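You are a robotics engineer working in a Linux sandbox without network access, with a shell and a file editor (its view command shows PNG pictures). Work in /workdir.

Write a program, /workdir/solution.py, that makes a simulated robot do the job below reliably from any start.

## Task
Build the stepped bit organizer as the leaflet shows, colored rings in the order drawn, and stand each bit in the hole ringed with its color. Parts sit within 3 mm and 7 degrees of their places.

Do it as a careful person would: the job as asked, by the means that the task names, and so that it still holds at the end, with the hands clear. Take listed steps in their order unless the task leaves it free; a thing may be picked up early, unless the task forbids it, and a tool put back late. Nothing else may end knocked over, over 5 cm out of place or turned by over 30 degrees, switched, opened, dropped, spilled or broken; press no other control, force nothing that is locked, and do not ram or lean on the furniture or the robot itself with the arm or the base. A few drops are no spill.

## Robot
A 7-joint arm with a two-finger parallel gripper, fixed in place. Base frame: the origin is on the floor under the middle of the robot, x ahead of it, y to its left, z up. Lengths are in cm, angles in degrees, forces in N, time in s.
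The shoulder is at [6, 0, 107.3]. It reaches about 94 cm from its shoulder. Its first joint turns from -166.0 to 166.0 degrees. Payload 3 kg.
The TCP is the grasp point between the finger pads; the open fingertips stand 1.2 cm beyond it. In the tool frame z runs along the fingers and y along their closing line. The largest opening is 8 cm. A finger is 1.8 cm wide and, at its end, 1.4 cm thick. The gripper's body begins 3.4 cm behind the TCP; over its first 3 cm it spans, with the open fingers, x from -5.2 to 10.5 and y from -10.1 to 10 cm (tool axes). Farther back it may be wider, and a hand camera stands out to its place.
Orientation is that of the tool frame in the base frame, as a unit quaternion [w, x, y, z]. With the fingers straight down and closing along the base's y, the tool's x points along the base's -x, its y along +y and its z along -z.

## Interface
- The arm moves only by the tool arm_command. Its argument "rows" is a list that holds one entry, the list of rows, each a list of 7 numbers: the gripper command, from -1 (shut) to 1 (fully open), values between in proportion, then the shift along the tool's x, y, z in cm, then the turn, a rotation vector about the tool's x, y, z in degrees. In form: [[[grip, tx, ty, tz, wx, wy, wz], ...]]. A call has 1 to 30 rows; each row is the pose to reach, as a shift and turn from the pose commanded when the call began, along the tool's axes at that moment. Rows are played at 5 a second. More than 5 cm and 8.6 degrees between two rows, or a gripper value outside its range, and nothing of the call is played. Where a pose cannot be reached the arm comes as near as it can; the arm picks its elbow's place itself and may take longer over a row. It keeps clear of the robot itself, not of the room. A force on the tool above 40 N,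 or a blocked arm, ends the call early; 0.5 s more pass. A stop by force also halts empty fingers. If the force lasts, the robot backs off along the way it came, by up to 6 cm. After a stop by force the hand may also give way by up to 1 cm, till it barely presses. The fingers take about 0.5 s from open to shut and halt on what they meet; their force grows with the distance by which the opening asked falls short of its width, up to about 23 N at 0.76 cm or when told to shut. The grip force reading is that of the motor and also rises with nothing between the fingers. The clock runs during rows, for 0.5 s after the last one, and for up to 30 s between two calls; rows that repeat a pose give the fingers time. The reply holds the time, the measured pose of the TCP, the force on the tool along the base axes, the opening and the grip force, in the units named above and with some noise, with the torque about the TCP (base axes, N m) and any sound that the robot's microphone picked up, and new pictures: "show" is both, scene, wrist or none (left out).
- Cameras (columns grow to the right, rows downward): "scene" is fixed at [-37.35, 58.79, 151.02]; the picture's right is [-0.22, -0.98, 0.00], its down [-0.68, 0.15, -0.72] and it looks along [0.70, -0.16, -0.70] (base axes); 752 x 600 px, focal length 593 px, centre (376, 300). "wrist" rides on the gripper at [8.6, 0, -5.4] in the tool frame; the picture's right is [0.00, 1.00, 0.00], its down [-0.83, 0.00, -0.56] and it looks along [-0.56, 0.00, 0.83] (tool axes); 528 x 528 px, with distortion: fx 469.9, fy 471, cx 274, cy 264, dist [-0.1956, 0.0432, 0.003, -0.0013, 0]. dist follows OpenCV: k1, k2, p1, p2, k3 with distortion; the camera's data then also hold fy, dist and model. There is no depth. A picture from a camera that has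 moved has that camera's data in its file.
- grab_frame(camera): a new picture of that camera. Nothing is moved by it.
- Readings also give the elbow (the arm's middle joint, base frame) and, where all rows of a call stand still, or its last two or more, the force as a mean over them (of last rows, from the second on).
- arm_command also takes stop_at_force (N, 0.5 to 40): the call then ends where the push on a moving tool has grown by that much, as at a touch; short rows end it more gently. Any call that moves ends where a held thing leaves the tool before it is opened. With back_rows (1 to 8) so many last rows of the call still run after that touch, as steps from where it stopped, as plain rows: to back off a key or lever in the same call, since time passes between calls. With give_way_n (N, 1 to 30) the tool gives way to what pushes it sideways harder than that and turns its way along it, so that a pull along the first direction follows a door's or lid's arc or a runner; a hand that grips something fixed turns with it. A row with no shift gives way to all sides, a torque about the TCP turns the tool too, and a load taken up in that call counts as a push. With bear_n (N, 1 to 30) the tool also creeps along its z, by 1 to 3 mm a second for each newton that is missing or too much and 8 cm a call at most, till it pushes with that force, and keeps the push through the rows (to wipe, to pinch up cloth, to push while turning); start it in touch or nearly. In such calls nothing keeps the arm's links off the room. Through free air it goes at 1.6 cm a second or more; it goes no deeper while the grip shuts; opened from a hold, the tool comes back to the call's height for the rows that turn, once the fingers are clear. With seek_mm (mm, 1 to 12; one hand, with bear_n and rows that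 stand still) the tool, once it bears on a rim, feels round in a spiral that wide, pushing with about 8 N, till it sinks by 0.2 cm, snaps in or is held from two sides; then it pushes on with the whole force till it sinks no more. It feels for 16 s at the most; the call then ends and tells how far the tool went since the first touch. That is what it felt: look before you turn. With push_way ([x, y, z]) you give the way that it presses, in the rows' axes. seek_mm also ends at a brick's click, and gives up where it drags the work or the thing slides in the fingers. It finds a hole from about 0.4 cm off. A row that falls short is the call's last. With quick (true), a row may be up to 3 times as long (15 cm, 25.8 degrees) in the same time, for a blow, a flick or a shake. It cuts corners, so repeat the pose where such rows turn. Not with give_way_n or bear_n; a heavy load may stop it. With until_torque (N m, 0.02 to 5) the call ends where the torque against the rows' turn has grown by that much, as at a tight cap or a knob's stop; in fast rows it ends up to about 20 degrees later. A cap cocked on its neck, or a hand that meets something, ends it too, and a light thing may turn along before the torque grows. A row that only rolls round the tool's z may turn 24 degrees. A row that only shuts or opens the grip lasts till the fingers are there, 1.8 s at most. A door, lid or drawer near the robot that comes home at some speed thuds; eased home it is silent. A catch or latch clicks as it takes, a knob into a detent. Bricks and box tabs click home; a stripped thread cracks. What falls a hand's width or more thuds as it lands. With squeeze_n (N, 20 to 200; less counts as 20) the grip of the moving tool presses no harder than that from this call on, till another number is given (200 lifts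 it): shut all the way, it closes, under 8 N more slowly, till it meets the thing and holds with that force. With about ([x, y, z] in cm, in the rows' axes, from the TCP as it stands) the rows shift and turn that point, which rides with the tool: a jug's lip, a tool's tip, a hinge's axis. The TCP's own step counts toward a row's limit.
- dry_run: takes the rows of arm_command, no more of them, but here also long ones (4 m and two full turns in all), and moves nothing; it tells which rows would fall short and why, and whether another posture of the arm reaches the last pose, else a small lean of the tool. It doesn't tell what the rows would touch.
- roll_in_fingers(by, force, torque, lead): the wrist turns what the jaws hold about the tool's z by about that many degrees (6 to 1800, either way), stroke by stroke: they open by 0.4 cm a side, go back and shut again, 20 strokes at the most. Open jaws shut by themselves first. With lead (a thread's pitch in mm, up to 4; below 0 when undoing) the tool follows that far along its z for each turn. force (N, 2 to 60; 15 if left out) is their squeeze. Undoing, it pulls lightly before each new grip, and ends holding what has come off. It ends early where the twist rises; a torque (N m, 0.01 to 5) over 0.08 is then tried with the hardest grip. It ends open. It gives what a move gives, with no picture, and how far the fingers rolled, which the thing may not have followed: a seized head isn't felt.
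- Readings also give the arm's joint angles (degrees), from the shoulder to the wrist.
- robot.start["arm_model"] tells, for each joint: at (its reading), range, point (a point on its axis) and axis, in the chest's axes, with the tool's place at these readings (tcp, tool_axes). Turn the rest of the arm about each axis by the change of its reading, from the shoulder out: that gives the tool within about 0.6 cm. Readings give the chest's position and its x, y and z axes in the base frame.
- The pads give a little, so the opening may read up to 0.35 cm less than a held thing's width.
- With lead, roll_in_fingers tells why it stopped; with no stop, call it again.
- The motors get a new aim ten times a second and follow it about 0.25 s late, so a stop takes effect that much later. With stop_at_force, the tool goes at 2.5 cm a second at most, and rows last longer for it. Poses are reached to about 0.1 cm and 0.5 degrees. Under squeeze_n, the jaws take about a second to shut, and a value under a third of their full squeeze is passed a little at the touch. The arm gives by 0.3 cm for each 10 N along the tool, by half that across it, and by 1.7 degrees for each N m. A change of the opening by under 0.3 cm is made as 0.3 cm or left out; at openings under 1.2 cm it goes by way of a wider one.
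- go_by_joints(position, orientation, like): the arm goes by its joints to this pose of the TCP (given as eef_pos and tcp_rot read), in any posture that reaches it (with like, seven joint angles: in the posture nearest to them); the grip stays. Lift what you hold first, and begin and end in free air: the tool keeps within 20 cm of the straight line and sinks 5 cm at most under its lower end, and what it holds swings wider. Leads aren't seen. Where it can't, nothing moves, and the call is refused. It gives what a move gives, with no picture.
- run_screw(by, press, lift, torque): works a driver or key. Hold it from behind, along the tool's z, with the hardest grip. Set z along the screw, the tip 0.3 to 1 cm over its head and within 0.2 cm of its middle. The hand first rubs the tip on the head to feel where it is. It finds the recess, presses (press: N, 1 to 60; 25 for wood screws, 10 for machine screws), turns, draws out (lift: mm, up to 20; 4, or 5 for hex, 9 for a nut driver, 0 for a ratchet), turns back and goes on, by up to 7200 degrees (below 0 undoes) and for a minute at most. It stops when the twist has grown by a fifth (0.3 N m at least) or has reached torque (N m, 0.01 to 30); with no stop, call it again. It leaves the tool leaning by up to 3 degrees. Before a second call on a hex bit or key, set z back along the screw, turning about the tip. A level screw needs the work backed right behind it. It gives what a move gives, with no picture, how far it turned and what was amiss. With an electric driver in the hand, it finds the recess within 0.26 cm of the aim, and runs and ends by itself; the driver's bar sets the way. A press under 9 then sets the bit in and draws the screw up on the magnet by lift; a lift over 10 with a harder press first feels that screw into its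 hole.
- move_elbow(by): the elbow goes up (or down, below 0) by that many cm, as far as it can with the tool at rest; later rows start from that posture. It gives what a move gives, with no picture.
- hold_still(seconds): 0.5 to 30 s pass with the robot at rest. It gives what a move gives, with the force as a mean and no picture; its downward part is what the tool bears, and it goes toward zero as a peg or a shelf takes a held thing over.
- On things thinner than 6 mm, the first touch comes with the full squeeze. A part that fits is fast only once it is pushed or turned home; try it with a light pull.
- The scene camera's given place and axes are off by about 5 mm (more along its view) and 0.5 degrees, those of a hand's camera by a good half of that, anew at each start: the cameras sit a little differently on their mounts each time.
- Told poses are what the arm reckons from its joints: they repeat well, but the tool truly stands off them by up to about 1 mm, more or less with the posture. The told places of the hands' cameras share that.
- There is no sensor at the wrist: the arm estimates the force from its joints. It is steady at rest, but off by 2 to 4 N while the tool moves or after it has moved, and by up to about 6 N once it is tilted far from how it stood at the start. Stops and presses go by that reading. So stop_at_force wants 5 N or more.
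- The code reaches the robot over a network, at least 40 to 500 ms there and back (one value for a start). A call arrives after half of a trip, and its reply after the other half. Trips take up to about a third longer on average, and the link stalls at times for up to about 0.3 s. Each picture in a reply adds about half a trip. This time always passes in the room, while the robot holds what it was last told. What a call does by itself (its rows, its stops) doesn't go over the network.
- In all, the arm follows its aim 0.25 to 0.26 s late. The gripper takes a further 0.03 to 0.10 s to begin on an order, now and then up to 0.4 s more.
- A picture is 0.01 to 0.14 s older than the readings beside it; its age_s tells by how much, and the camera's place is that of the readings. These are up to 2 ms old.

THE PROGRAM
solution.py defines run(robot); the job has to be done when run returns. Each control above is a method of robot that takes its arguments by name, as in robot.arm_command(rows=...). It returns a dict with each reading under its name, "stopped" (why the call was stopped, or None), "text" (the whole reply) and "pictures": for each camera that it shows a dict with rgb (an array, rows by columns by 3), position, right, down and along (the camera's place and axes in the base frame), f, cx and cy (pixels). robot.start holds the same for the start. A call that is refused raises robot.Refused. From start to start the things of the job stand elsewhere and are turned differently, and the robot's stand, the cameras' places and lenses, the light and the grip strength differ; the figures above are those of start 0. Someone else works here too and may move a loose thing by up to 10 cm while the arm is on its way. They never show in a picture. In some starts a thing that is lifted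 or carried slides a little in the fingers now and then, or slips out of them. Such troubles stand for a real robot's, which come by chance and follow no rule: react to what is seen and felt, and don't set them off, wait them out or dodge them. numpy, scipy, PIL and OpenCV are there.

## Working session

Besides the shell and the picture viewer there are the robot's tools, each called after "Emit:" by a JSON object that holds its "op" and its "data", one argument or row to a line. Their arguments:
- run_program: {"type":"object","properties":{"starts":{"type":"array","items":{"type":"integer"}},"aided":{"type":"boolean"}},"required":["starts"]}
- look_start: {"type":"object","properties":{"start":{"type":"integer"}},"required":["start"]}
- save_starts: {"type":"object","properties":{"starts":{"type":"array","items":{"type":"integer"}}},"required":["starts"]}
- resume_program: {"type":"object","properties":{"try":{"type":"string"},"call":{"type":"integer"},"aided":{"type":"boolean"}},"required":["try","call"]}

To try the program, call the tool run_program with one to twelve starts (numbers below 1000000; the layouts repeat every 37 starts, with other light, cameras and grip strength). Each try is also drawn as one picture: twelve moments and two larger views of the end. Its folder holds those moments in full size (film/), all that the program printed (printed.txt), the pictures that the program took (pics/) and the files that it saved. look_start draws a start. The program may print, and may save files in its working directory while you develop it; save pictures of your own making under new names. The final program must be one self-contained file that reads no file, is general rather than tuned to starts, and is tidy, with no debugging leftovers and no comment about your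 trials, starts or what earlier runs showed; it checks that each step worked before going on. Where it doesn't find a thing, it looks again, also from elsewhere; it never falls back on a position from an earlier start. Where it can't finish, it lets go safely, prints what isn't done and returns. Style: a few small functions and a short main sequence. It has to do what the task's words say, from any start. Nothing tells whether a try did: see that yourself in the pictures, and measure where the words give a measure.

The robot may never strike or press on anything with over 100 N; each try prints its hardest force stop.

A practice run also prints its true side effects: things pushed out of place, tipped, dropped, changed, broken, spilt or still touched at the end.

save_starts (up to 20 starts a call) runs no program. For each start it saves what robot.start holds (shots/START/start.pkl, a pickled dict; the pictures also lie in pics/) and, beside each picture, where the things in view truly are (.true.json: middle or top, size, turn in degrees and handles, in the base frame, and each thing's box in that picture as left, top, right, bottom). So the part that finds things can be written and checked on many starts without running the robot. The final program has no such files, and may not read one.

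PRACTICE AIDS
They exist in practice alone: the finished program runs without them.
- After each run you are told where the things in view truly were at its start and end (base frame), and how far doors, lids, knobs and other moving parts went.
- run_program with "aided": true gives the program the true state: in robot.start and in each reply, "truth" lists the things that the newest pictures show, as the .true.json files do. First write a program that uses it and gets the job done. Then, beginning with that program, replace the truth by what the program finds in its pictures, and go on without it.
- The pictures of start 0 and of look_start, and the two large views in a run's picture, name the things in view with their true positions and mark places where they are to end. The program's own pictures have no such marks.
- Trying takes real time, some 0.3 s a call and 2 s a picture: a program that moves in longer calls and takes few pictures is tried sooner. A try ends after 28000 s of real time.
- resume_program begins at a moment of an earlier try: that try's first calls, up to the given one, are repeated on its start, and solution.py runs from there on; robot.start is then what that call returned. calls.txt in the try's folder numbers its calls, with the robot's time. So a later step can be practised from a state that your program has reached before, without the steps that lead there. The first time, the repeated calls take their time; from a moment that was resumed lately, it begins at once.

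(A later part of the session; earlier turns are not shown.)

Emit:
{"op": "run_program", "data": {
  "starts": [42,44,45,46,58,69,34,35,36]
}}

```text
start 42: the program ran to its end; ended at 579 s after 359 calls; force stops 0; side effects: none; picture: runs/026_start42/film.png
truly, at the start (base frame, cm): stepped side middle [68.6, 10.5, 78.6], turned -90.0 degrees; stepped side middle [68.6, -26.5, 78.6], turned -90.0 degrees; pink cone stone middle [71.0, -37.9, 78.7], turned -90.0 degrees; green barrel stone middle [60.0, -42.9, 78.5], turned -90.0 degrees; orange bullet stone middle [76.5, -32.9, 78.7], turned -90.0 degrees; blue wheel stone middle [60.1, -32.9, 78.1], turned -90.0 degrees; grey cup stone middle [65.6, -42.9, 78.3], turned -90.0 degrees; five hole rail middle [68.6, 22.5, 76.5], turned 0.0 degrees; brown coarse drum middle [76.5, -37.9, 78.4], turned -90.0 degrees; black fine drum middle [65.5, -32.9, 78.3], turned -90.0 degrees; red flap sander middle [71.1, -42.9, 78.1], turned -90.0 degrees; purple abrasive buff middle [60.1, -37.9, 78.2], turned -90.0 degrees; four hole rail middle [73.7, 33.8, 75.7], turned -180.0 degrees; white felt bob middle [71.0, -32.9, 78.3], turned -90.0 degrees; yellow cotton mop middle [76.6, -42.9, 78.2], turned -90.0 degrees; teal rubber point middle [65.5, -37.9, 78.8], turned -90.0 degrees
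truly, at the end (base frame, cm): stepped side middle [71.8, 3.9, 80.4], turned -90.0 degrees; stepped side middle [71.7, -19.9, 80.4], turned -90.0 degrees; pink cone stone middle [67.2, 0.8, 81.8], turned -91.0 degrees; green barrel stone middle [67.2, -3.6, 81.6], turned -90.0 degrees; orange bullet stone middle [67.2, -8.0, 81.8], turned -90.0 degrees; blue wheel stone middle [67.2, -12.4, 81.1], turned -91.0 degrees; grey cup stone middle [67.2, -16.8, 81.4], turned -90.0 degrees; five hole rail middle [67.2, -8.0, 79.6], turned -90.0 degrees; brown coarse drum middle [71.8, -0.2, 83.9], turned -90.0 degrees; black fine drum middle [71.8, -5.4, 83.8], turned -90.0 degrees; red flap sander middle [71.7, -10.6, 83.6], turned -90.0 degrees; purple abrasive buff middle [71.7, -15.8, 83.7], turned -91.0 degrees; four hole rail middle [71.8, -8.0, 82.0], turned -90.0 degrees; white felt bob middle [76.4, -1.5, 86.1], turned -90.0 degrees; yellow cotton mop middle [76.4, -8.0, 86.0], turned -91.0 degrees; teal rubber point middle [76.4, -14.5, 86.7], turned -91.0 degrees
The organizer is built and filled.

start 44: the program ran to its end; ended at 659 s after 372 calls; force stops 0; side effects: none; picture: runs/026_start44/film.png
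truly, at the start (base frame, cm): stepped side middle [41.1, 48.9, 78.6], turned -45.0 degrees; stepped side middle [67.2, 22.7, 78.6], turned -45.0 degrees; pink cone stone middle [77.1, 16.3, 78.7], turned -45.0 degrees; green barrel stone middle [72.8, 5.0, 78.5], turned -45.0 degrees; orange bullet stone middle [77.4, 23.7, 78.7], turned -45.0 degrees; blue wheel stone middle [65.8, 12.1, 78.1], turned -45.0 degrees; grey cup stone middle [76.7, 8.9, 78.3], turned -45.0 degrees; five hole rail middle [32.6, 57.3, 76.5], turned 45.0 degrees; brown coarse drum middle [81.0, 20.2, 78.4], turned -45.0 degrees; black fine drum middle [69.6, 16.0, 78.3], turned -45.0 degrees; red flap sander middle [80.6, 12.8, 78.1], turned -45.0 degrees; purple abrasive buff middle [69.3, 8.5, 78.2], turned -45.0 degrees; four hole rail middle [25.4, 69.2, 75.7], turned -145.0 degrees; white felt bob middle [73.5, 19.8, 78.3], turned -45.0 degrees; yellow cotton mop middle [84.5, 16.7, 78.2], turned -45.0 degrees; teal rubber point middle [73.2, 12.4, 78.8], turned -45.0 degrees
truly, at the end (base frame, cm): stepped side middle [48.0, 46.4, 80.4], turned -45.0 degrees; stepped side middle [64.7, 29.5, 80.4], turned -45.0 degrees; pink cone stone middle [46.9, 41.0, 81.8], turned -45.0 degrees; green barrel stone middle [50.0, 37.9, 81.6], turned -45.0 degrees; orange bullet stone middle [53.1, 34.7, 81.8], turned -45.0 degrees; blue wheel stone middle [56.2, 31.6, 81.1], turned -45.0 degrees; grey cup stone middle [59.2, 28.5, 81.4], turned -45.0 degrees; five hole rail middle [53.1, 34.7, 79.6], turned -45.0 degrees; brown coarse drum middle [50.9, 43.6, 83.9], turned -45.0 degrees; black fine drum middle [54.6, 39.8, 83.8], turned -45.0 degrees; red flap sander middle [58.2,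 36.2, 83.6], turned -45.0 degrees; purple abrasive buff middle [61.8, 32.5, 83.7], turned -45.0 degrees; four hole rail middle [56.3, 38.0, 82.0], turned -45.0 degrees; white felt bob middle [55.1, 45.7, 86.1], turned -45.0 degrees; yellow cotton mop middle [59.6, 41.1, 86.0], turned -45.0 degrees; teal rubber point middle [64.0, 36.7, 86.7], turned -45.0 degrees
install four hole rail: the fingers have missed it
The organizer is built and filled.

start 45: the program ran to its end; ended at 572 s after 346 calls; force stops 0; side effects: none; picture: runs/026_start45/film.png
truly, at the start (base frame, cm): stepped side middle [34.0, 55.9, 78.6], turned -45.0 degrees; stepped side middle [60.2, 29.8, 78.6], turned -45.0 degrees; pink cone stone middle [70.0, 23.4, 78.7], turned -45.0 degrees; green barrel stone middle [65.8, 12.1, 78.5], turned -45.0 degrees; orange bullet stone middle [70.4, 30.8, 78.7], turned -45.0 degrees; blue wheel stone middle [58.7, 19.1, 78.1], turned -45.0 degrees; grey cup stone middle [69.7, 16.0, 78.3], turned -45.0 degrees; five hole rail middle [28.1, 72.3, 76.5], turned 45.0 degrees; brown coarse drum middle [73.9, 27.3, 78.4], turned -45.0 degrees; black fine drum middle [62.6, 23.0, 78.3], turned -45.0 degrees; red flap sander middle [73.5, 19.8, 78.1], turned -45.0 degrees; purple abrasive buff middle [62.2, 15.6, 78.2], turned -45.0 degrees; four hole rail middle [16.6, 72.6, 75.0], turned -134.0 degrees; white felt bob middle [66.5, 26.9, 78.3], turned -45.0 degrees; yellow cotton mop middle [77.4, 23.7, 78.2], turned -45.0 degrees; teal rubber point middle [66.1, 19.5, 78.8], turned -45.0 degrees
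truly, at the end (base frame, cm): stepped side middle [40.8, 53.4, 80.4], turned -45.0 degrees; stepped side middle [57.7, 36.6, 80.4], turned -45.0 degrees; pink cone stone middle [39.8, 47.9, 81.8], turned -45.0 degrees; green barrel stone middle [42.9, 44.8, 81.6], turned -45.0 degrees; orange bullet stone middle [46.0, 41.7, 81.8], turned -45.0 degrees; blue wheel stone middle [49.1, 38.6, 81.1], turned -45.0 degrees; grey cup stone middle [52.1, 35.5, 81.4], turned -45.0 degrees; five hole rail middle [46.0, 41.7, 79.6], turned -45.0 degrees; brown coarse drum middle [43.7, 50.5, 83.9], turned -45.0 degrees; black fine drum middle [47.4, 46.8, 83.8], turned -46.0 degrees; red flap sander middle [51.1, 43.1, 83.6], turned -50.0 degrees; purple abrasive buff middle [54.8, 39.5, 83.7], turned -45.0 degrees; four hole rail middle [49.2, 45.0, 82.0], turned -45.0 degrees; white felt bob middle [47.9, 52.8, 86.1], turned -45.0 degrees; yellow cotton mop middle [52.5, 48.2, 86.0], turned -45.0 degrees; teal rubber point middle [57.0, 43.7, 86.7], turned -45.0 degrees
The organizer is built and filled.

start 46: the program ran to its end; ended at 592 s after 361 calls; force stops 0; side effects: none; picture: runs/026_start46/film.png
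truly, at the start (base frame, cm): stepped side middle [41.1, 63.0, 78.6], turned -45.0 degrees; stepped side middle [67.2, 36.8, 78.6], turned -45.0 degrees; pink cone stone middle [77.1, 30.5, 78.7], turned -45.0 degrees; green barrel stone middle [72.8, 19.1, 78.5], turned -45.0 degrees; orange bullet stone middle [77.4, 37.9, 78.7], turned -45.0 degrees; blue wheel stone middle [65.8, 26.2, 78.1], turned -45.0 degrees; grey cup stone middle [76.7, 23.0, 78.3], turned -45.0 degrees; five hole rail middle [32.6, 71.5, 76.5], turned 45.0 degrees; brown coarse drum middle [81.0, 34.3, 78.4], turned -45.0 degrees; black fine drum middle [69.6, 30.1, 78.3], turned -45.0 degrees; red flap sander middle [80.6, 26.9, 78.1], turned -45.0 degrees; purple abrasive buff middle [69.3, 22.7, 78.2], turned -45.0 degrees; four hole rail middle [22.7, 84.4, 76.0], turned -37.0 degrees; white felt bob middle [73.5, 34.0, 78.3], turned -45.0 degrees; yellow cotton mop middle [84.5, 30.8, 78.2], turned -45.0 degrees; teal rubber point middle [73.2, 26.6, 78.8], turned -45.0 degrees
truly, at the end (base frame, cm): stepped side middle [47.9, 60.5, 80.4], turned -45.0 degrees; stepped side middle [64.8, 43.7, 80.4], turned -45.0 degrees; pink cone stone middle [46.9, 55.1, 81.8], turned -39.0 degrees; green barrel stone middle [50.0, 52.0, 81.6], turned -46.0 degrees; orange bullet stone middle [53.0, 48.8, 81.8], turned -45.0 degrees; blue wheel stone middle [56.2, 45.7, 81.1], turned -45.0 degrees; grey cup stone middle [59.3, 42.7, 81.4], turned -45.0 degrees; five hole rail middle [53.1, 48.9, 79.6], turned -45.0 degrees; brown coarse drum middle [50.8, 57.6, 83.9], turned -45.0 degrees; black fine drum middle [54.4, 53.9, 83.8], turned -46.0 degrees; red flap sander middle [58.2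, 50.3, 83.6], turned -45.0 degrees; purple abrasive buff middle [61.9, 46.6, 83.7], turned -45.0 degrees; four hole rail middle [56.3, 52.1, 82.0], turned -45.0 degrees; white felt bob middle [55.0, 59.9, 86.1], turned -45.0 degrees; yellow cotton mop middle [59.6, 55.4, 86.0], turned -30.0 degrees; teal rubber point middle [64.1, 50.7, 86.7], turned -46.0 degrees
inspect orange bit: it is not where it was
The organizer is built and filled.

start 58: the program ran to its end; ended at 637 s after 389 calls; force stops 0; side effects: none; picture: runs/026_start58/film.png
truly, at the start (base frame, cm): stepped side middle [48.2, 55.9, 78.6], turned -45.0 degrees; stepped side middle [74.3, 29.8, 78.6], turned -45.0 degrees; pink cone stone middle [84.1, 23.4, 78.7], turned -45.0 degrees; green barrel stone middle [79.9, 12.1, 78.5], turned -45.0 degrees; orange bullet stone middle [84.5, 30.8, 78.7], turned -45.0 degrees; blue wheel stone middle [72.8, 19.1, 78.1], turned -45.0 degrees; grey cup stone middle [83.8, 16.0, 78.3], turned -45.0 degrees; five hole rail middle [44.3, 69.1, 76.5], turned -131.0 degrees; brown coarse drum middle [88.0, 27.3, 78.4], turned -45.0 degrees; black fine drum middle [76.7, 23.0, 78.3], turned -45.0 degrees; red flap sander middle [87.7, 19.8, 78.1], turned -45.0 degrees; purple abrasive buff middle [76.4, 15.6, 78.2], turned -45.0 degrees; four hole rail middle [28.0, 73.6, 76.0], turned -174.0 degrees; white felt bob middle [80.6, 26.9, 78.3], turned -45.0 degrees; yellow cotton mop middle [91.6, 23.7, 78.2], turned -45.0 degrees; teal rubber point middle [80.2, 19.5, 78.8], turned -45.0 degrees
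truly, at the end (base frame, cm): stepped side middle [55.0, 53.4, 80.4], turned -45.0 degrees; stepped side middle [71.8, 36.6, 80.4], turned -45.0 degrees; pink cone stone middle [53.9, 48.0, 81.8], turned -31.0 degrees; green barrel stone middle [57.0, 44.9, 81.6], turned -45.0 degrees; orange bullet stone middle [60.2, 41.8, 81.8], turned -30.0 degrees; blue wheel stone middle [63.3, 38.6, 81.1], turned -45.0 degrees; grey cup stone middle [66.4, 35.6, 81.4], turned -44.0 degrees; five hole rail middle [60.1, 41.8, 79.6], turned -45.0 degrees; brown coarse drum middle [57.9, 50.4, 83.9], turned -104.0 degrees; black fine drum middle [61.5, 46.8, 83.8], turned -45.0 degrees; red flap sander middle [65.3, 43.2, 83.6], turned -30.0 degrees; purple abrasive buff middle [69.0, 39.5, 83.7], turned -45.0 degrees; four hole rail middle [63.4, 45.0, 82.0], turned -45.0 degrees; white felt bob middle [62.1, 52.7, 86.1], turned -45.0 degrees; yellow cotton mop middle [66.7, 48.3, 86.0], turned -91.0 degrees; teal rubber point middle [71.2, 43.7, 86.7], turned -45.0 degrees
install yellow bit: no grip reaches it
install yellow bit: no grip reaches it
install orange bit: no grip reaches it
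install orange bit: it is not where it was
The organizer is built and filled.

start 69: the program ran to its end; ended at 711 s after 382 calls; force stops 0; side effects: none; picture: runs/026_start69/film.png
truly, at the start (base frame, cm): stepped side middle [48.2, 48.9, 78.6], turned -45.0 degrees; stepped side middle [74.3, 22.7, 78.6], turned -45.0 degrees; pink cone stone middle [84.1, 16.3, 78.7], turned -45.0 degrees; green barrel stone middle [79.9, 5.0, 78.5], turned -45.0 degrees; orange bullet stone middle [84.5, 23.7, 78.7], turned -45.0 degrees; blue wheel stone middle [72.8, 12.1, 78.1], turned -45.0 degrees; grey cup stone middle [83.8, 8.9, 78.3], turned -45.0 degrees; five hole rail middle [39.7, 57.3, 76.5], turned 45.0 degrees; brown coarse drum middle [88.0, 20.2, 78.4], turned -45.0 degrees; black fine drum middle [76.7, 16.0, 78.3], turned -45.0 degrees; red flap sander middle [87.7, 12.8, 78.1], turned -45.0 degrees; purple abrasive buff middle [76.4, 8.5, 78.2], turned -45.0 degrees; four hole rail middle [35.7, 70.8, 75.6], turned -133.0 degrees; white felt bob middle [80.6, 19.8, 78.3], turned -45.0 degrees; yellow cotton mop middle [91.6, 16.7, 78.2], turned -45.0 degrees; teal rubber point middle [80.2, 12.4, 78.8], turned -45.0 degrees
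truly, at the end (base frame, cm): stepped side middle [55.0, 46.4, 80.4], turned -45.0 degrees; stepped side middle [71.8, 29.5, 80.4], turned -45.0 degrees; pink cone stone middle [53.9, 40.9, 81.8], turned -45.0 degrees; green barrel stone middle [57.1, 37.7, 81.6], turned -45.0 degrees; orange bullet stone middle [60.1, 34.6, 81.8], turned -31.0 degrees; blue wheel stone middle [63.2, 31.6, 81.1], turned -45.0 degrees; grey cup stone middle [66.3, 28.4, 81.4], turned -45.0 degrees; five hole rail middle [60.1, 34.7, 79.6], turned -45.0 degrees; brown coarse drum middle [57.9, 43.5, 83.9], turned -90.0 degrees; black fine drum middle [61.6, 39.8, 83.8], turned -45.0 degrees; red flap sander middle [65.3, 36.2, 83.6], turned -32.0 degrees; purple abrasive buff middle [68.9, 32.4, 83.7], turned -45.0 degrees; four hole rail middle [63.4, 37.9, 82.0], turned -45.0 degrees; white felt bob middle [62.1, 45.7, 86.1], turned -68.0 degrees; yellow cotton mop middle [66.6, 41.3, 86.0], turned -30.0 degrees; teal rubber point middle [71.2, 36.7, 86.7], turned -45.0 degrees
install five hole rail: it is not where it was
The organizer is built and filled.

start 34: the program ran to its end; ended at 578 s after 339 calls; force stops 0; side effects: none; picture: runs/026_start34/film.png
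truly, at the start (base frame, cm): stepped side middle [41.1, 48.9, 78.6], turned -45.0 degrees; stepped side middle [67.2, 22.7, 78.6], turned -45.0 degrees; pink cone stone middle [77.1, 16.3, 78.7], turned -45.0 degrees; green barrel stone middle [72.8, 5.0, 78.5], turned -45.0 degrees; orange bullet stone middle [77.4, 23.7, 78.7], turned -45.0 degrees; blue wheel stone middle [65.8, 12.1, 78.1], turned -45.0 degrees; grey cup stone middle [76.7, 8.9, 78.3], turned -45.0 degrees; five hole rail middle [32.6, 57.3, 76.5], turned 45.0 degrees; brown coarse drum middle [81.0, 20.2, 78.4], turned -45.0 degrees; black fine drum middle [69.6, 16.0, 78.3], turned -45.0 degrees; red flap sander middle [80.6, 12.8, 78.1], turned -45.0 degrees; purple abrasive buff middle [69.3, 8.5, 78.2], turned -45.0 degrees; four hole rail middle [25.5, 70.1, 76.1], turned -87.0 degrees; white felt bob middle [73.5, 19.8, 78.3], turned -45.0 degrees; yellow cotton mop middle [84.5, 16.7, 78.2], turned -45.0 degrees; teal rubber point middle [73.2, 12.4, 78.8], turned -45.0 degrees
truly, at the end (base frame, cm): stepped side middle [48.0, 46.4, 80.4], turned -45.0 degrees; stepped side middle [64.8, 29.6, 80.4], turned -45.0 degrees; pink cone stone middle [46.9, 41.0, 81.8], turned -45.0 degrees; green barrel stone middle [50.0, 37.9, 81.6], turned -45.0 degrees; orange bullet stone middle [53.1, 34.8, 81.8], turned -45.0 degrees; blue wheel stone middle [56.2, 31.7, 81.1], turned -45.0 degrees; grey cup stone middle [59.4, 28.6, 81.4], turned -45.0 degrees; five hole rail middle [53.1, 34.8, 79.6], turned -45.0 degrees; brown coarse drum middle [50.9, 43.5, 83.9], turned -45.0 degrees; black fine drum middle [54.6, 39.8, 83.8], turned -45.0 degrees; red flap sander middle [58.3, 36.2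, 83.6], turned -45.0 degrees; purple abrasive buff middle [62.0, 32.5, 83.7], turned -45.0 degrees; four hole rail middle [56.4, 38.0, 82.0], turned -45.0 degrees; white felt bob middle [55.1, 45.8, 86.1], turned -45.0 degrees; yellow cotton mop middle [59.7, 41.3, 86.0], turned -50.0 degrees; teal rubber point middle [64.1, 36.7, 86.7], turned -45.0 degrees
The organizer is built and filled.

start 35: the program ran to its end; ended at 756 s after 396 calls; force stops 0; side effects: none; picture: runs/026_start35/film.png
truly, at the start (base frame, cm): stepped side middle [44.6, 59.5, 78.6], turned -45.0 degrees; stepped side middle [70.8, 33.3, 78.6], turned -45.0 degrees; pink cone stone middle [80.6, 26.9, 78.7], turned -45.0 degrees; green barrel stone middle [76.4, 15.6, 78.5], turned -45.0 degrees; orange bullet stone middle [81.0, 34.3, 78.7], turned -45.0 degrees; blue wheel stone middle [69.3, 22.7, 78.1], turned -45.0 degrees; grey cup stone middle [80.3, 19.5, 78.3], turned -45.0 degrees; five hole rail middle [36.1, 68.0, 76.5], turned 45.0 degrees; brown coarse drum middle [84.5, 30.8, 78.4], turned -45.0 degrees; black fine drum middle [73.2, 26.6, 78.3], turned -45.0 degrees; red flap sander middle [84.2, 23.4, 78.1], turned -45.0 degrees; purple abrasive buff middle [72.8, 19.1, 78.2], turned -45.0 degrees; four hole rail middle [31.7, 72.4, 76.5], turned 45.0 degrees; white felt bob middle [77.1, 30.4, 78.3], turned -45.0 degrees; yellow cotton mop middle [88.0, 27.3, 78.2], turned -45.0 degrees; teal rubber point middle [76.7, 23.0, 78.8], turned -45.0 degrees
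truly, at the end (base frame, cm): stepped side middle [51.5, 57.0, 80.4], turned -45.0 degrees; stepped side middle [68.4, 40.2, 80.4], turned -45.0 degrees; pink cone stone middle [50.4, 51.5, 81.8], turned -45.0 degrees; green barrel stone middle [53.6, 48.4, 81.6], turned -45.0 degrees; orange bullet stone middle [56.6, 45.3, 81.8], turned -45.0 degrees; blue wheel stone middle [59.8, 42.1, 81.1], turned -45.0 degrees; grey cup stone middle [62.9, 39.0, 81.4], turned -45.0 degrees; five hole rail middle [56.7, 45.3, 79.6], turned -45.0 degrees; brown coarse drum middle [54.4, 54.1, 83.9], turned -90.0 degrees; black fine drum middle [58.1, 50.4, 83.8], turned -44.0 degrees; red flap sander middle [61.7, 46.8, 83.6], turned -30.0 degrees; purple abrasive buff middle [65.5, 43.1, 83.7], turned -44.0 degrees; four hole rail middle [59.9, 48.6, 82.0], turned -45.0 degrees; white felt bob middle [58.6, 56.4, 86.1], turned -46.0 degrees; yellow cotton mop middle [63.1, 51.8, 86.0], turned -105.0 degrees; teal rubber point middle [67.8, 47.3, 86.7], turned -45.0 degrees
install brown bit: no grip reaches it
The organizer is built and filled.

start 36: the program ran to its end; ended at 569 s after 347 calls; force stops 0; side effects: none; picture: runs/026_start36/film.png
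truly, at the start (base frame, cm): stepped side middle [26.9, 55.9, 78.6], turned -45.0 degrees; stepped side middle [53.1, 29.8, 78.6], turned -45.0 degrees; pink cone stone middle [62.9, 23.4, 78.7], turned -45.0 degrees; green barrel stone middle [58.7, 12.1, 78.5], turned -45.0 degrees; orange bullet stone middle [63.3, 30.8, 78.7], turned -45.0 degrees; blue wheel stone middle [51.6, 19.1, 78.1], turned -45.0 degrees; grey cup stone middle [62.6, 16.0, 78.3], turned -45.0 degrees; five hole rail middle [8.1, 76.7, 75.0], turned 53.0 degrees; brown coarse drum middle [66.8, 27.3, 78.4], turned -45.0 degrees; black fine drum middle [55.5, 23.0, 78.3], turned -45.0 degrees; red flap sander middle [66.5, 19.8, 78.1], turned -45.0 degrees; purple abrasive buff middle [55.2, 15.6, 78.2], turned -45.0 degrees; four hole rail middle [16.6, 69.5, 76.5], turned 48.0 degrees; white felt bob middle [59.4, 26.9, 78.3], turned -45.0 degrees; yellow cotton mop middle [70.4, 23.7, 78.2], turned -45.0 degrees; teal rubber point middle [59.0, 19.5, 78.8], turned -45.0 degrees
truly, at the end (base frame, cm): stepped side middle [33.8, 53.4, 80.4], turned -45.0 degrees; stepped side middle [50.6, 36.6, 80.4], turned -45.0 degrees; pink cone stone middle [32.7, 48.0, 81.8], turned -45.0 degrees; green barrel stone middle [35.8, 44.9, 81.6], turned -45.0 degrees; orange bullet stone middle [38.9, 41.8, 81.8], turned -44.0 degrees; blue wheel stone middle [42.0, 38.6, 81.1], turned -45.0 degrees; grey cup stone middle [45.2, 35.5, 81.4], turned -45.0 degrees; five hole rail middle [38.9, 41.8, 79.6], turned -45.0 degrees; brown coarse drum middle [36.7, 50.5, 83.9], turned -45.0 degrees; black fine drum middle [40.4, 46.8, 83.8], turned -45.0 degrees; red flap sander middle [44.0,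 43.1, 83.6], turned -45.0 degrees; purple abrasive buff middle [47.7, 39.6, 83.7], turned -45.0 degrees; four hole rail middle [42.2, 45.0, 82.0], turned -45.0 degrees; white felt bob middle [40.9, 52.8, 86.1], turned -45.0 degrees; yellow cotton mop middle [45.5, 48.3, 86.0], turned -45.0 degrees; teal rubber point middle [50.0, 43.8, 86.7], turned -46.0 degrees
The organizer is built and filled.
```

```bash
cd /workdir; grep -H "ELBOW\|cpu" runs/026_*/notes.txt | cut -c10-220; for s in 44 46 58 69; do echo == $s; grep -B4 -A4 SETBACK runs/026_start$s/notes.txt | cut -c1-200; done; grep -h " take " runs/026_start58/notes.txt | sed 's/\[.*J/J/' | cut -c1-100
```

```text
start34/notes.txt:578s v100 cpu 40.34
start35/notes.txt:756s v110 cpu 45.87
start36/notes.txt:569s v101 cpu 41.90
start42/notes.txt:15s v2 ELBOW [17.0, 38.0, -37.8, 99.8, 27.9, 54.5, -17.0] [2.2, 32.8, -20.1, 100.7, 13.9, 51.3, -8.5] 4.57 [ 0.05  0.01 -0.01  0.01  0.09  0.06]
start42/notes.txt:579s v104 cpu 47.26
start44/notes.txt:659s v107 cpu 51.59
start45/notes.txt:572s v103 cpu 47.12
start46/notes.txt:592s v108 cpu 49.12
start58/notes.txt:637s v114 cpu 48.05
start69/notes.txt:710s v110 cpu 66.11
== 44
156s v26 seated? [ 0.03  0.07  0.07 -0.12  0.04  0.02]
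162s v27 inspect four hole rail 0.96 [-0.04 -0.09 -0.06  0.16 -0.11  0.05]
162s v27 take four hole rail [ -44.55    0.44   -0.71 -106.5   127.81  -21.61] 4.87 3.90 [-34.   -5.    0.1   0.   -0.  -90. ] J [ 75  62   8  56 -22  77  52] sag 1.58
168s v27 GRIP None [-0.05  0.04 -0.57 -0.26 -0.32  0.05] [-2.9, 0.9, 8.2] 0.00
170s v27 SETBACK install four hole rail the fingers have missed it [ -44.53    0.39    2.46 -106.29  127.72  -21.64] J [ 73  61   8  62 -22  72  53] sag 1.84
182s v30 locate four hole rail 0.90 [-42.7    0.28  -1.36   1.64  -1.58 -94.77]
192s v31 inspect four hole rail 0.96 [ 0.03 -0.    0.04 -1.91 -0.09 -0.04]
192s v31 take four hole rail [ -42.71    0.25   -0.45 -121.76  132.45   -0.1 ] 4.60 7.83 [-34.   -5.    0.1   0.   -0.  -90. ] J [ 66  48  10  84 -12  50  40] sag 2.53
198s v31 GRIP None [ 0.  0.  0. -0. -0. -0.] [-0.3, 1.0, 1.1] 3.10
== 46
575s v104 inspect purple bit 0.35 [ 0.08  0.14  0.   -0.18  0.07 -0.  ]
575s v104 inspect pink bit 0.53 [-0.04  0.04  0.   -0.02 -0.01 -0.  ]
575s v104 inspect green bit 0.44 [-0.03  0.01  0.   -0.01 -0.07 -0.  ]
575s v104 inspect orange bit 0.24 [ 0.03 -0.08 -0.    0.01 -0.03  0.  ]
575s v104 SETBACK inspect orange bit it is not where it was [  4.93  -7.14  29.52 157.13 -80.81   8.86] J [ 28  23  18  88 -11  76 -32] sag 2.53
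579s v105 inspect blue bit 0.42 [ 0.01 -0.03  0.   -0.01  0.02  0.  ]
579s v105 inspect grey bit 0.51 [-0.01  0.    0.   -0.07 -0.02 -0.  ]
591s v108 locate orange bit 0.71 [-0.06 -4.55  1.76  1.47  1.53 -0.08]
591s v108 seated? [-0.03  0.01  0.09  1.88  1.5   0.  ]
== 58
251s v42 hold [-0.    0.02  0.   -0.06  0.06 -0.  ] 0.62 1.91
251s v42 down [ 0.03 -0.    0.05 -0.2   0.14 -0.02] [-1.5, -0.8, 0.5]
255s v43 inspect white bit 0.85 [-0.03 -0.02 -0.    0.28 -0.25 -0.  ]
255s v43 seated? [ 0.02 -0.03  0.05  0.41  0.02 90.  ]
255s v43 SETBACK install yellow bit no grip reaches it [  -6.31    4.69   16.04  126.43 -126.04   -0.4 ] J [42 51  1 60  0 69 -2] sag 0.16
262s v45 inspect teal bit 0.90 [ 0.01  0.01  0.   -0.02 -0.71 -0.  ]
262s v45 take teal bit [  29.94   -6.01    2.7  -126.93  126.94   -0.81] 2.70 0.00 [ 6.38  4.66  6.4   0.   -0.   90.19] J [ 16  55  -2  65   1  60 -31] sag 0.25
270s v46 hold [-0.01  0.01 -0.14  0.78 -0.75  0.  ] 0.87 1.22
275s v47 hold [-0.    0.   -0.   -0.    0.06  0.  ] 0.96 1.22
--
278s v48 hold [ 0.    0.    0.   -0.17  0.03 -0.  ] 0.76 1.22
278s v48 down [ 0.06 -0.04  0.03  0.1  -0.32 -0.07] [-0.6, 0.6, 6.2]
283s v49 inspect teal bit 0.96 [ 0.09 -0.03  0.    0.14  0.41  0.  ]
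283s v49 seated? [ 0.03  0.09  0.06 -0.21  0.43 90.  ]
283s v49 SETBACK install yellow bit no grip reaches it [   6.48    4.75   15.65  126.8  -126.4    -0.35] J [ 33  57   2  51  -1  73 -11] sag 0.26
289s v51 inspect red bit 0.83 [ 0.    0.02  0.    0.14 -0.38 -0.  ]
289s v51 take red bit [  34.94   -0.59    2.69 -101.83  132.62   13.23] 3.60 1.50 [24.99 -0.52 -1.5   0.   -0.   89.99] J [ 12  61   1  60   5  46 -21] sag 0.10
297s v52 hold [ 0.05  0.01 -0.17  0.27 -0.45 -0.04] 0.87 2.08
302s v53 hold [ 0.01  0.01 -0.    0.04 -0.05 -0.  ] 0.85 2.08
--
505s v89 inspect green bit 0.79 [0.04 0.04 0.   0.81 0.21 0.  ]
505s v89 seated? [-0.04  0.04  0.05  0.47  0.8  90.  ]
509s v90 inspect orange bit 0.94 [ 0.01  0.02  0.   -0.3  -0.3  -0.  ]
512s v91 inspect orange bit 0.92 [ 0.01 -0.04  0.   -0.09  0.19 -0.  ]
512s v91 SETBACK install orange bit no grip reaches it [ 24.23   3.7    7.99 -83.49 144.09  10.68] J [ 33  63 -19  58  19  47   0] sag 3.35
523s v93 inspect blue bit 0.92 [ 0.01  0.07  0.   -0.41  0.06 -0.  ]
523s v93 take blue bit [  25.    -11.42    2.7   127.04 -127.05    0.38] 3.30 0.00 [ 4.44 -4.56  1.6   0.   -0.   90.2 ] J [ 30  42 -16  91  14  49 -37] sag 4.16
531s v94 hold [ 0.04  0.01 -0.08  0.    0.87 -0.  ] 0.88 1.78
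535s v95 hold [-0.    0.   -0.   -0.02  0.07  0.  ] 0.84 1.78
--
599s v106 touch [-0.02  0.    0.02  0.29  0.02  0.02]
600s v107 hold [ 0.01 -0.    0.   -0.05  0.08 -0.01] 0.76 1.30
600s v107 down [-0.03 -0.    0.02  0.25  0.12 -0.02] [0.1, 0.6, 1.6]
604s v108 inspect orange bit 0.25 [ 0.15 -0.06  0.   -0.02  0.1   0.  ]
604s v108 SETBACK install orange bit it is not where it was [  -0.97   -6.1    10.98 -147.32  -85.24  -23.41] J [  29   29    9  112  -28   25 -134] sag 3.27
623s v112 locate orange bit 0.84 [ 0.02 -4.6   1.76 -2.63  0.42  0.05]
623s v112 seated? [ 0.03 -0.02  0.16 -2.63  0.42 -0.  ]
634s v114 track [0.04 0.01 0.   0.   0.   0.03] 0.80
634s v114 inspect left side 0.63 [-0.03 -0.   -0.01  0.01 -0.01 -0.04]
== 69
139s v19 down [ 0.01  0.06  0.15 -0.01 -0.09  0.14] [-0.5, -2.0, 3.6]
143s v20 inspect right side 0.65 [ 0.    0.07 -0.01 -0.09 -0.05  0.14]
143s v20 seated? [ 0.    0.07 -0.01 -0.09 -0.04  0.14]
149s v21 inspect five hole rail 0.01 [-0.07 -0.09 -0.29  0.22  0.57  0.08]
149s v21 SETBACK install five hole rail it is not where it was [ -30.5    -3.09    5.32 -127.28  127.15   -0.33] J [ 60  39   0 100   0  41  14] sag 0.16
161s v24 locate five hole rail 0.92 [-36.58  -0.47   0.11  -1.29  -1.41  92.05]
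170s v25 inspect five hole rail 0.89 [-0.05  0.02  0.04  1.69 -0.03  0.06]
170s v25 take five hole rail [ -36.6    -0.52   -0.21 -129.57  124.85    0.06] 4.60 0.00 [-0.   -4.57  3.2   0.    0.    0.01] J [69 46 -6 87  3 48 15] sag 1.48
179s v26 hold [-0.03 -0.03 -0.    0.02 -0.1  -0.04] 0.77 3.20
64s v9 take left side J [54 48 -2 79  2 54  6] sag 0.51
92s v15 take right side J [ 26  58  -3  59   2  62 -22] sag 0.50
127s v21 take five hole rail J [60 64  2 53 -2 62 13] sag 0.39
163s v27 take four hole rail J [79 62 -7 59  2 62 68] sag 1.11
201s v33 take three hole rail J [57 46  1 87 -1 47 13] sag 0.17
233s v39 take white bit J [ 20  64  -1  48   1  68 -26] sag 0.15
262s v45 take teal bit J [ 16  55  -2  65   1  60 -31] sag 0.25
289s v51 take red bit J [ 12  61   1  60   5  46 -21] sag 0.10
318s v55 take yellow bit J [  -6   67   28   71  -27    8 -188] sag 6.29
347s v60 take brown bit J [  12   59    9   70  -18   24 -166] sag 2.52
376s v65 take black bit J [ 30  51 -16  75  15  57 -34] sag 3.70
403s v70 take red bit J [ 26  65 -14  48  13  68 -30] sag 1.73
428s v75 take purple bit J [ 26  46 -17  84  15  52 -41] sag 4.13
453s v80 take pink bit J [ 25  62 -15  57  18  56 -21] sag 2.65
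482s v85 take green bit J [ 20  52 -16  72  15  57 -43] sag 3.42
523s v93 take blue bit J [ 30  42 -16  91  14  49 -37] sag 4.16
549s v98 take grey bit J [ 18  64 -12  49  12  67 -37] sag 1.62
582s v104 take orange bit J [  19   59    6   65  -20   39 -145] sag 1.86
```

```bash
cd /workdir && cp -r src tmp/src_v5 && sed -e 's/"MODE"/"recover"/' -e 's/COUNT/4/' sab.py | cat sol.py - > solution.py
```

```text
(no output)
```

Emit:
{"op": "run_program", "data": {
  "starts": [47,53,57,60,63,66]
}}

```text
start 47: the program ran to its end; ended at 1925 s after 950 calls; force stops 0; side effects: rack bit2 on the floor; picture: runs/027_start47/film.png
truly, at the start (base frame, cm): stepped side middle [44.6, 59.5, 78.6], turned -45.0 degrees; stepped side middle [70.8, 33.3, 78.6], turned -45.0 degrees; pink cone stone middle [80.6, 26.9, 78.7], turned -45.0 degrees; green barrel stone middle [76.4, 15.6, 78.5], turned -45.0 degrees; orange bullet stone middle [81.0, 34.3, 78.7], turned -45.0 degrees; blue wheel stone middle [69.3, 22.7, 78.1], turned -45.0 degrees; grey cup stone middle [80.3, 19.5, 78.3], turned -45.0 degrees; five hole rail middle [36.1, 68.0, 76.5], turned 45.0 degrees; brown coarse drum middle [84.5, 30.8, 78.4], turned -45.0 degrees; black fine drum middle [73.2, 26.6, 78.3], turned -45.0 degrees; red flap sander middle [84.2, 23.4, 78.1], turned -45.0 degrees; purple abrasive buff middle [72.8, 19.1, 78.2], turned -45.0 degrees; four hole rail middle [24.5, 75.2, 76.1], turned 86.0 degrees; white felt bob middle [77.1, 30.4, 78.3], turned -45.0 degrees; yellow cotton mop middle [88.0, 27.3, 78.2], turned -45.0 degrees; teal rubber point middle [76.7, 23.0, 78.8], turned -45.0 degrees
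truly, at the end (base frame, cm): stepped side middle [51.4, 56.9, 80.4], turned -45.0 degrees; stepped side middle [68.2, 40.1, 80.4], turned -45.0 degrees; pink cone stone middle [50.4, 51.4, 81.8], turned -45.0 degrees; green barrel stone middle [53.5, 48.3, 81.6], turned -44.0 degrees; blue wheel stone middle [59.7, 42.1, 81.1], turned -45.0 degrees; grey cup stone middle [62.8, 39.1, 81.4], turned -45.0 degrees; five hole rail middle [56.6, 45.2, 79.6], turned -45.0 degrees; brown coarse drum middle [54.2, 54.0, 83.9], turned -31.0 degrees; black fine drum middle [58.0, 50.4, 83.8], turned -16.0 degrees; red flap sander middle [61.7, 46.7, 83.6], turned -30.0 degrees; purple abrasive buff middle [65.3, 43.0, 83.7], turned -16.0 degrees; four hole rail middle [59.8, 48.5, 82.0], turned -45.0 degrees; white felt bob middle [58.6, 56.3, 86.1], turned -174.0 degrees; yellow cotton mop middle [63.1, 51.8, 86.0], turned -90.0 degrees; teal rubber point middle [67.5, 47.2, 86.7], turned 108.0 degrees; three hole rail middle [63.1, 51.8, 84.4], turned -45.0 degrees
install four hole rail: stopped in row 8: the held thing left the tool; the commanded pose is now the measured one
install white bit: dropped on purpose
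install teal bit: dropped on purpose
install teal bit: it is not where it was
install teal bit: it is not where it was
install teal bit: no grip reaches it
install teal bit: no grip reaches it
install brown bit: the arm fell short
install brown bit: no grip reaches it
install purple bit: dropped on purpose
install orange bit: dropped on purpose
install orange bit: it is not found
install orange bit: it is not found
install orange bit: it is not found
install orange bit: it is not found
Not done: orange bit

start 53: the program ran to its end; ended at 1412 s after 600 calls; force stops 0; side effects: none; picture: runs/027_start53/film.png
truly, at the start (base frame, cm): stepped side middle [37.5, 59.5, 78.6], turned -45.0 degrees; stepped side middle [63.7, 33.3, 78.6], turned -45.0 degrees; pink cone stone middle [73.5, 26.9, 78.7], turned -45.0 degrees; green barrel stone middle [69.3, 15.6, 78.5], turned -45.0 degrees; orange bullet stone middle [73.9, 34.3, 78.7], turned -45.0 degrees; blue wheel stone middle [62.2, 22.7, 78.1], turned -45.0 degrees; grey cup stone middle [73.2, 19.5, 78.3], turned -45.0 degrees; five hole rail middle [30.5, 67.3, 76.5], turned -136.0 degrees; brown coarse drum middle [77.4, 30.8, 78.4], turned -45.0 degrees; black fine drum middle [66.1, 26.6, 78.3], turned -45.0 degrees; red flap sander middle [77.1, 23.4, 78.1], turned -45.0 degrees; purple abrasive buff middle [65.8, 19.1, 78.2], turned -45.0 degrees; four hole rail middle [27.7, 77.9, 76.5], turned 29.0 degrees; white felt bob middle [70.0, 30.4, 78.3], turned -45.0 degrees; yellow cotton mop middle [81.0, 27.3, 78.2], turned -45.0 degrees; teal rubber point middle [69.6, 23.0, 78.8], turned -45.0 degrees
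truly, at the end (base frame, cm): stepped side middle [44.4, 57.0, 80.4], turned -45.0 degrees; stepped side middle [61.2, 40.1, 80.4], turned -45.0 degrees; pink cone stone middle [43.2, 51.5, 81.8], turned -45.0 degrees; green barrel stone middle [46.3, 48.4, 81.6], turned -46.0 degrees; orange bullet stone middle [49.5, 45.3, 81.8], turned -180.0 degrees; blue wheel stone middle [52.6, 42.2, 81.1], turned -46.0 degrees; grey cup stone middle [55.7, 39.0, 81.4], turned -55.0 degrees; five hole rail middle [49.5, 45.3, 79.6], turned -45.0 degrees; brown coarse drum middle [47.2, 54.1, 83.9], turned -45.0 degrees; black fine drum middle [63.4, 30.7, 75.9], turned 34.0 degrees; red flap sander middle [54.6, 46.7, 83.6], turned -46.0 degrees; purple abrasive buff middle [58.3, 43.0, 83.7], turned -45.0 degrees; four hole rail middle [52.8, 48.5, 82.0], turned -45.0 degrees; white felt bob middle [51.5, 56.3, 86.1], turned -46.0 degrees; yellow cotton mop middle [56.0, 51.8, 86.0], turned -121.0 degrees; teal rubber point middle [60.4, 47.3, 86.7], turned -44.0 degrees
install yellow bit: dropped on purpose
install black bit: dropped on purpose
install black bit: it is not where it was
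install black bit: no grip reaches it
install black bit: no grip reaches it
make_room black bit: no bit can be moved out of its way
install orange bit: dropped on purpose
install orange bit: it is not where it was
install grey bit: dropped on purpose
install black bit: no grip reaches it
install black bit: no grip reaches it
make_room black bit: no bit can be moved out of its way
Not done: black bit

start 57: the program ran to its end; ended at 2589 s after 1026 calls; force stops 0; side effects: rack bit3 on the floor; picture: runs/027_start57/film.png
truly, at the start (base frame, cm): stepped side middle [44.6, 52.4, 78.6], turned -45.0 degrees; stepped side middle [70.8, 26.2, 78.6], turned -45.0 degrees; pink cone stone middle [80.6, 19.8, 78.7], turned -45.0 degrees; green barrel stone middle [76.4, 8.5, 78.5], turned -45.0 degrees; orange bullet stone middle [81.0, 27.3, 78.7], turned -45.0 degrees; blue wheel stone middle [69.3, 15.6, 78.1], turned -45.0 degrees; grey cup stone middle [80.3, 12.4, 78.3], turned -45.0 degrees; five hole rail middle [36.1, 60.9, 76.5], turned 45.0 degrees; brown coarse drum middle [84.5, 23.7, 78.4], turned -45.0 degrees; black fine drum middle [73.2, 19.5, 78.3], turned -45.0 degrees; red flap sander middle [84.2, 16.3, 78.1], turned -45.0 degrees; purple abrasive buff middle [72.8, 12.1, 78.2], turned -45.0 degrees; four hole rail middle [30.8, 73.8, 76.1], turned -105.0 degrees; white felt bob middle [77.1, 23.4, 78.3], turned -45.0 degrees; yellow cotton mop middle [88.0, 20.2, 78.2], turned -45.0 degrees; teal rubber point middle [76.7, 15.9, 78.8], turned -45.0 degrees
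truly, at the end (base frame, cm): stepped side middle [51.4, 50.0, 80.4], turned -45.0 degrees; stepped side middle [68.3, 33.2, 80.4], turned -45.0 degrees; pink cone stone middle [50.4, 44.5, 81.8], turned -45.0 degrees; green barrel stone middle [53.5, 41.4, 81.6], turned -159.0 degrees; orange bullet stone middle [56.6, 38.3, 81.8], turned -18.0 degrees; grey cup stone middle [62.9, 32.1, 81.4], turned -45.0 degrees; five hole rail middle [56.6, 38.3, 79.6], turned -45.0 degrees; brown coarse drum middle [54.4, 47.0, 83.9], turned 49.0 degrees; black fine drum middle [69.6, 25.1, 75.0], turned -45.0 degrees; red flap sander middle [61.7, 39.7, 83.6], turned -44.0 degrees; purple abrasive buff middle [65.4, 36.0, 83.7], turned -45.0 degrees; four hole rail middle [59.9, 41.6, 82.0], turned -45.0 degrees; white felt bob middle [58.6, 49.3, 86.1], turned -45.0 degrees; yellow cotton mop middle [63.1, 44.8, 86.0], turned -16.0 degrees; teal rubber point middle [67.7, 40.3, 86.7], turned -44.0 degrees; three hole rail middle [63.1, 44.8, 84.4], turned -45.0 degrees
install three hole rail: stopped in row 7: the held thing left the tool; the commanded pose is now the measured one
install brown bit: dropped on purpose
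install black bit: dropped on purpose
install black bit: it is not found
install black bit: it is not where it was
install black bit: it is not found
install green bit: dropped on purpose
install blue bit: dropped on purpose
install blue bit: it is not found
install blue bit: it is not found
install black bit: it is not found
install black bit: it is not found
install blue bit: it is not found
install blue bit: it is not found
Not done: black bit, blue bit

start 60: the program ran to its end; ended at 1132 s after 613 calls; force stops 0; side effects: none; picture: runs/027_start60/film.png
truly, at the start (base frame, cm): stepped side middle [44.6, 52.4, 78.6], turned -45.0 degrees; stepped side middle [70.8, 26.2, 78.6], turned -45.0 degrees; pink cone stone middle [80.6, 19.8, 78.7], turned -45.0 degrees; green barrel stone middle [76.4, 8.5, 78.5], turned -45.0 degrees; orange bullet stone middle [81.0, 27.3, 78.7], turned -45.0 degrees; blue wheel stone middle [69.3, 15.6, 78.1], turned -45.0 degrees; grey cup stone middle [80.3, 12.4, 78.3], turned -45.0 degrees; five hole rail middle [36.1, 60.9, 76.5], turned 45.0 degrees; brown coarse drum middle [84.5, 23.7, 78.4], turned -45.0 degrees; black fine drum middle [73.2, 19.5, 78.3], turned -45.0 degrees; red flap sander middle [84.2, 16.3, 78.1], turned -45.0 degrees; purple abrasive buff middle [72.8, 12.1, 78.2], turned -45.0 degrees; four hole rail middle [23.8, 70.3, 75.9], turned -97.0 degrees; white felt bob middle [77.1, 23.4, 78.3], turned -45.0 degrees; yellow cotton mop middle [88.0, 20.2, 78.2], turned -45.0 degrees; teal rubber point middle [76.7, 15.9, 78.8], turned -45.0 degrees
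truly, at the end (base frame, cm): stepped side middle [51.5, 50.1, 80.4], turned -45.0 degrees; stepped side middle [68.3, 33.3, 80.4], turned -45.0 degrees; pink cone stone middle [50.3, 44.6, 81.8], turned -45.0 degrees; green barrel stone middle [53.5, 41.6, 81.6], turned -44.0 degrees; orange bullet stone middle [56.6, 38.4, 81.8], turned -180.0 degrees; blue wheel stone middle [59.7, 35.3, 81.1], turned -45.0 degrees; grey cup stone middle [62.9, 32.2, 81.4], turned -45.0 degrees; five hole rail middle [56.6, 38.4, 79.6], turned -45.0 degrees; brown coarse drum middle [54.4, 47.2, 83.9], turned 49.0 degrees; black fine drum middle [58.1, 43.5, 83.8], turned -45.0 degrees; red flap sander middle [61.8, 39.8, 83.6], turned 4.0 degrees; purple abrasive buff middle [65.4, 36.1, 83.7], turned 96.0 degrees; four hole rail middle [59.9, 41.7, 82.0], turned -45.0 degrees; white felt bob middle [58.7, 49.4, 86.1], turned -45.0 degrees; yellow cotton mop middle [63.2, 44.9, 86.0], turned -135.0 degrees; teal rubber point middle [67.7, 40.4, 86.7], turned -45.0 degrees
install brown bit: dropped on purpose
install red bit: dropped on purpose
install purple bit: dropped on purpose
install purple bit: it is not found
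install orange bit: dropped on purpose
The organizer is built and filled.

start 63: the program ran to its end; ended at 1601 s after 751 calls; force stops 0; side effects: none; picture: runs/027_start63/film.png
truly, at the start (base frame, cm): stepped side middle [34.0, 55.9, 78.6], turned -45.0 degrees; stepped side middle [60.2, 29.8, 78.6], turned -45.0 degrees; pink cone stone middle [70.0, 23.4, 78.7], turned -45.0 degrees; green barrel stone middle [65.8, 12.1, 78.5], turned -45.0 degrees; orange bullet stone middle [70.4, 30.8, 78.7], turned -45.0 degrees; blue wheel stone middle [58.7, 19.1, 78.1], turned -45.0 degrees; grey cup stone middle [69.7, 16.0, 78.3], turned -45.0 degrees; five hole rail middle [25.5, 64.4, 76.5], turned 45.0 degrees; brown coarse drum middle [73.9, 27.3, 78.4], turned -45.0 degrees; black fine drum middle [62.6, 23.0, 78.3], turned -45.0 degrees; red flap sander middle [73.5, 19.8, 78.1], turned -45.0 degrees; purple abrasive buff middle [62.2, 15.6, 78.2], turned -45.0 degrees; four hole rail middle [18.8, 77.0, 76.0], turned -101.0 degrees; white felt bob middle [66.5, 26.9, 78.3], turned -45.0 degrees; yellow cotton mop middle [77.4, 23.7, 78.2], turned -45.0 degrees; teal rubber point middle [66.1, 19.5, 78.8], turned -45.0 degrees
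truly, at the end (base frame, cm): stepped side middle [40.8, 53.4, 80.4], turned -45.0 degrees; stepped side middle [57.6, 36.6, 80.4], turned -45.0 degrees; pink cone stone middle [39.7, 47.9, 81.8], turned -31.0 degrees; green barrel stone middle [42.8, 44.8, 81.6], turned -45.0 degrees; orange bullet stone middle [45.9, 41.7, 81.8], turned -48.0 degrees; blue wheel stone middle [49.0, 38.6, 81.1], turned -45.0 degrees; grey cup stone middle [52.2, 35.5, 81.4], turned -45.0 degrees; five hole rail middle [45.9, 41.7, 79.6], turned -45.0 degrees; brown coarse drum middle [43.7, 50.6, 83.9], turned -41.0 degrees; black fine drum middle [47.3, 46.9, 83.8], turned -45.0 degrees; red flap sander middle [51.0, 43.2, 83.6], turned 57.0 degrees; purple abrasive buff middle [54.6, 39.4, 83.7], turned -45.0 degrees; four hole rail middle [49.2, 45.0, 82.0], turned -45.0 degrees; white felt bob middle [47.9, 52.8, 86.1], turned -45.0 degrees; yellow cotton mop middle [52.5, 48.2, 86.0], turned 21.0 degrees; teal rubber point middle [67.5, 39.8, 76.1], turned 145.0 degrees
install four hole rail: it is not where it was
install yellow bit: dropped on purpose
install teal bit: dropped on purpose
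install teal bit: it is not found
install teal bit: it is not found
install brown bit: dropped on purpose
install red bit: dropped on purpose
install teal bit: it is not found
install teal bit: it is not found
Not done: teal bit

start 66: the program ran to its end; ended at 2264 s after 1014 calls; force stops 0; side effects: none; picture: runs/027_start66/film.png
truly, at the start (base frame, cm): stepped side middle [41.1, 41.8, 78.6], turned -45.0 degrees; stepped side middle [67.2, 15.6, 78.6], turned -45.0 degrees; pink cone stone middle [77.1, 9.2, 78.7], turned -45.0 degrees; green barrel stone middle [72.8, -2.1, 78.5], turned -45.0 degrees; orange bullet stone middle [77.4, 16.7, 78.7], turned -45.0 degrees; blue wheel stone middle [65.8, 5.0, 78.1], turned -45.0 degrees; grey cup stone middle [76.7, 1.8, 78.3], turned -45.0 degrees; five hole rail middle [32.6, 50.3, 76.5], turned 45.0 degrees; brown coarse drum middle [81.0, 13.1, 78.4], turned -45.0 degrees; black fine drum middle [69.7, 8.9, 78.3], turned -45.0 degrees; red flap sander middle [80.6, 5.7, 78.1], turned -45.0 degrees; purple abrasive buff middle [69.3, 1.5, 78.2], turned -45.0 degrees; four hole rail middle [28.1, 54.7, 76.5], turned 45.0 degrees; white felt bob middle [73.5, 12.8, 78.3], turned -45.0 degrees; yellow cotton mop middle [84.5, 9.6, 78.2], turned -45.0 degrees; teal rubber point middle [73.2, 5.3, 78.8], turned -45.0 degrees
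truly, at the end (base frame, cm): stepped side middle [47.8, 39.2, 80.4], turned -45.0 degrees; stepped side middle [64.5, 22.2, 80.4], turned -45.0 degrees; pink cone stone middle [46.7, 33.7, 81.8], turned -45.0 degrees; green barrel stone middle [49.8, 30.6, 81.6], turned -46.0 degrees; orange bullet stone middle [52.8, 27.5, 81.8], turned 82.0 degrees; blue wheel stone middle [55.9, 24.3, 81.1], turned -45.0 degrees; grey cup stone middle [59.0, 21.2, 81.4], turned -46.0 degrees; five hole rail middle [52.9, 27.4, 79.6], turned -46.0 degrees; brown coarse drum middle [50.7, 36.3, 83.9], turned 149.0 degrees; black fine drum middle [54.3, 32.5, 83.8], turned -176.0 degrees; red flap sander middle [58.0, 28.8, 83.6], turned -46.0 degrees; purple abrasive buff middle [61.6, 25.1, 83.7], turned -45.0 degrees; four hole rail middle [56.2, 30.7, 82.0], turned -46.0 degrees; yellow cotton mop middle [59.4, 33.9, 86.0], turned -45.0 degrees; three hole rail middle [59.4, 33.9, 84.4], turned -46.0 degrees
install white bit: dropped on purpose
install white bit: it is not where it was
install white bit: it is not where it was
install white bit: it is not found
install white bit: it is not found
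install brown bit: dropped on purpose
install brown bit: it does not go in
install black bit: dropped on purpose
install orange bit: dropped on purpose
install white bit: it is not found
install white bit: it is not found
Not done: white bit
```

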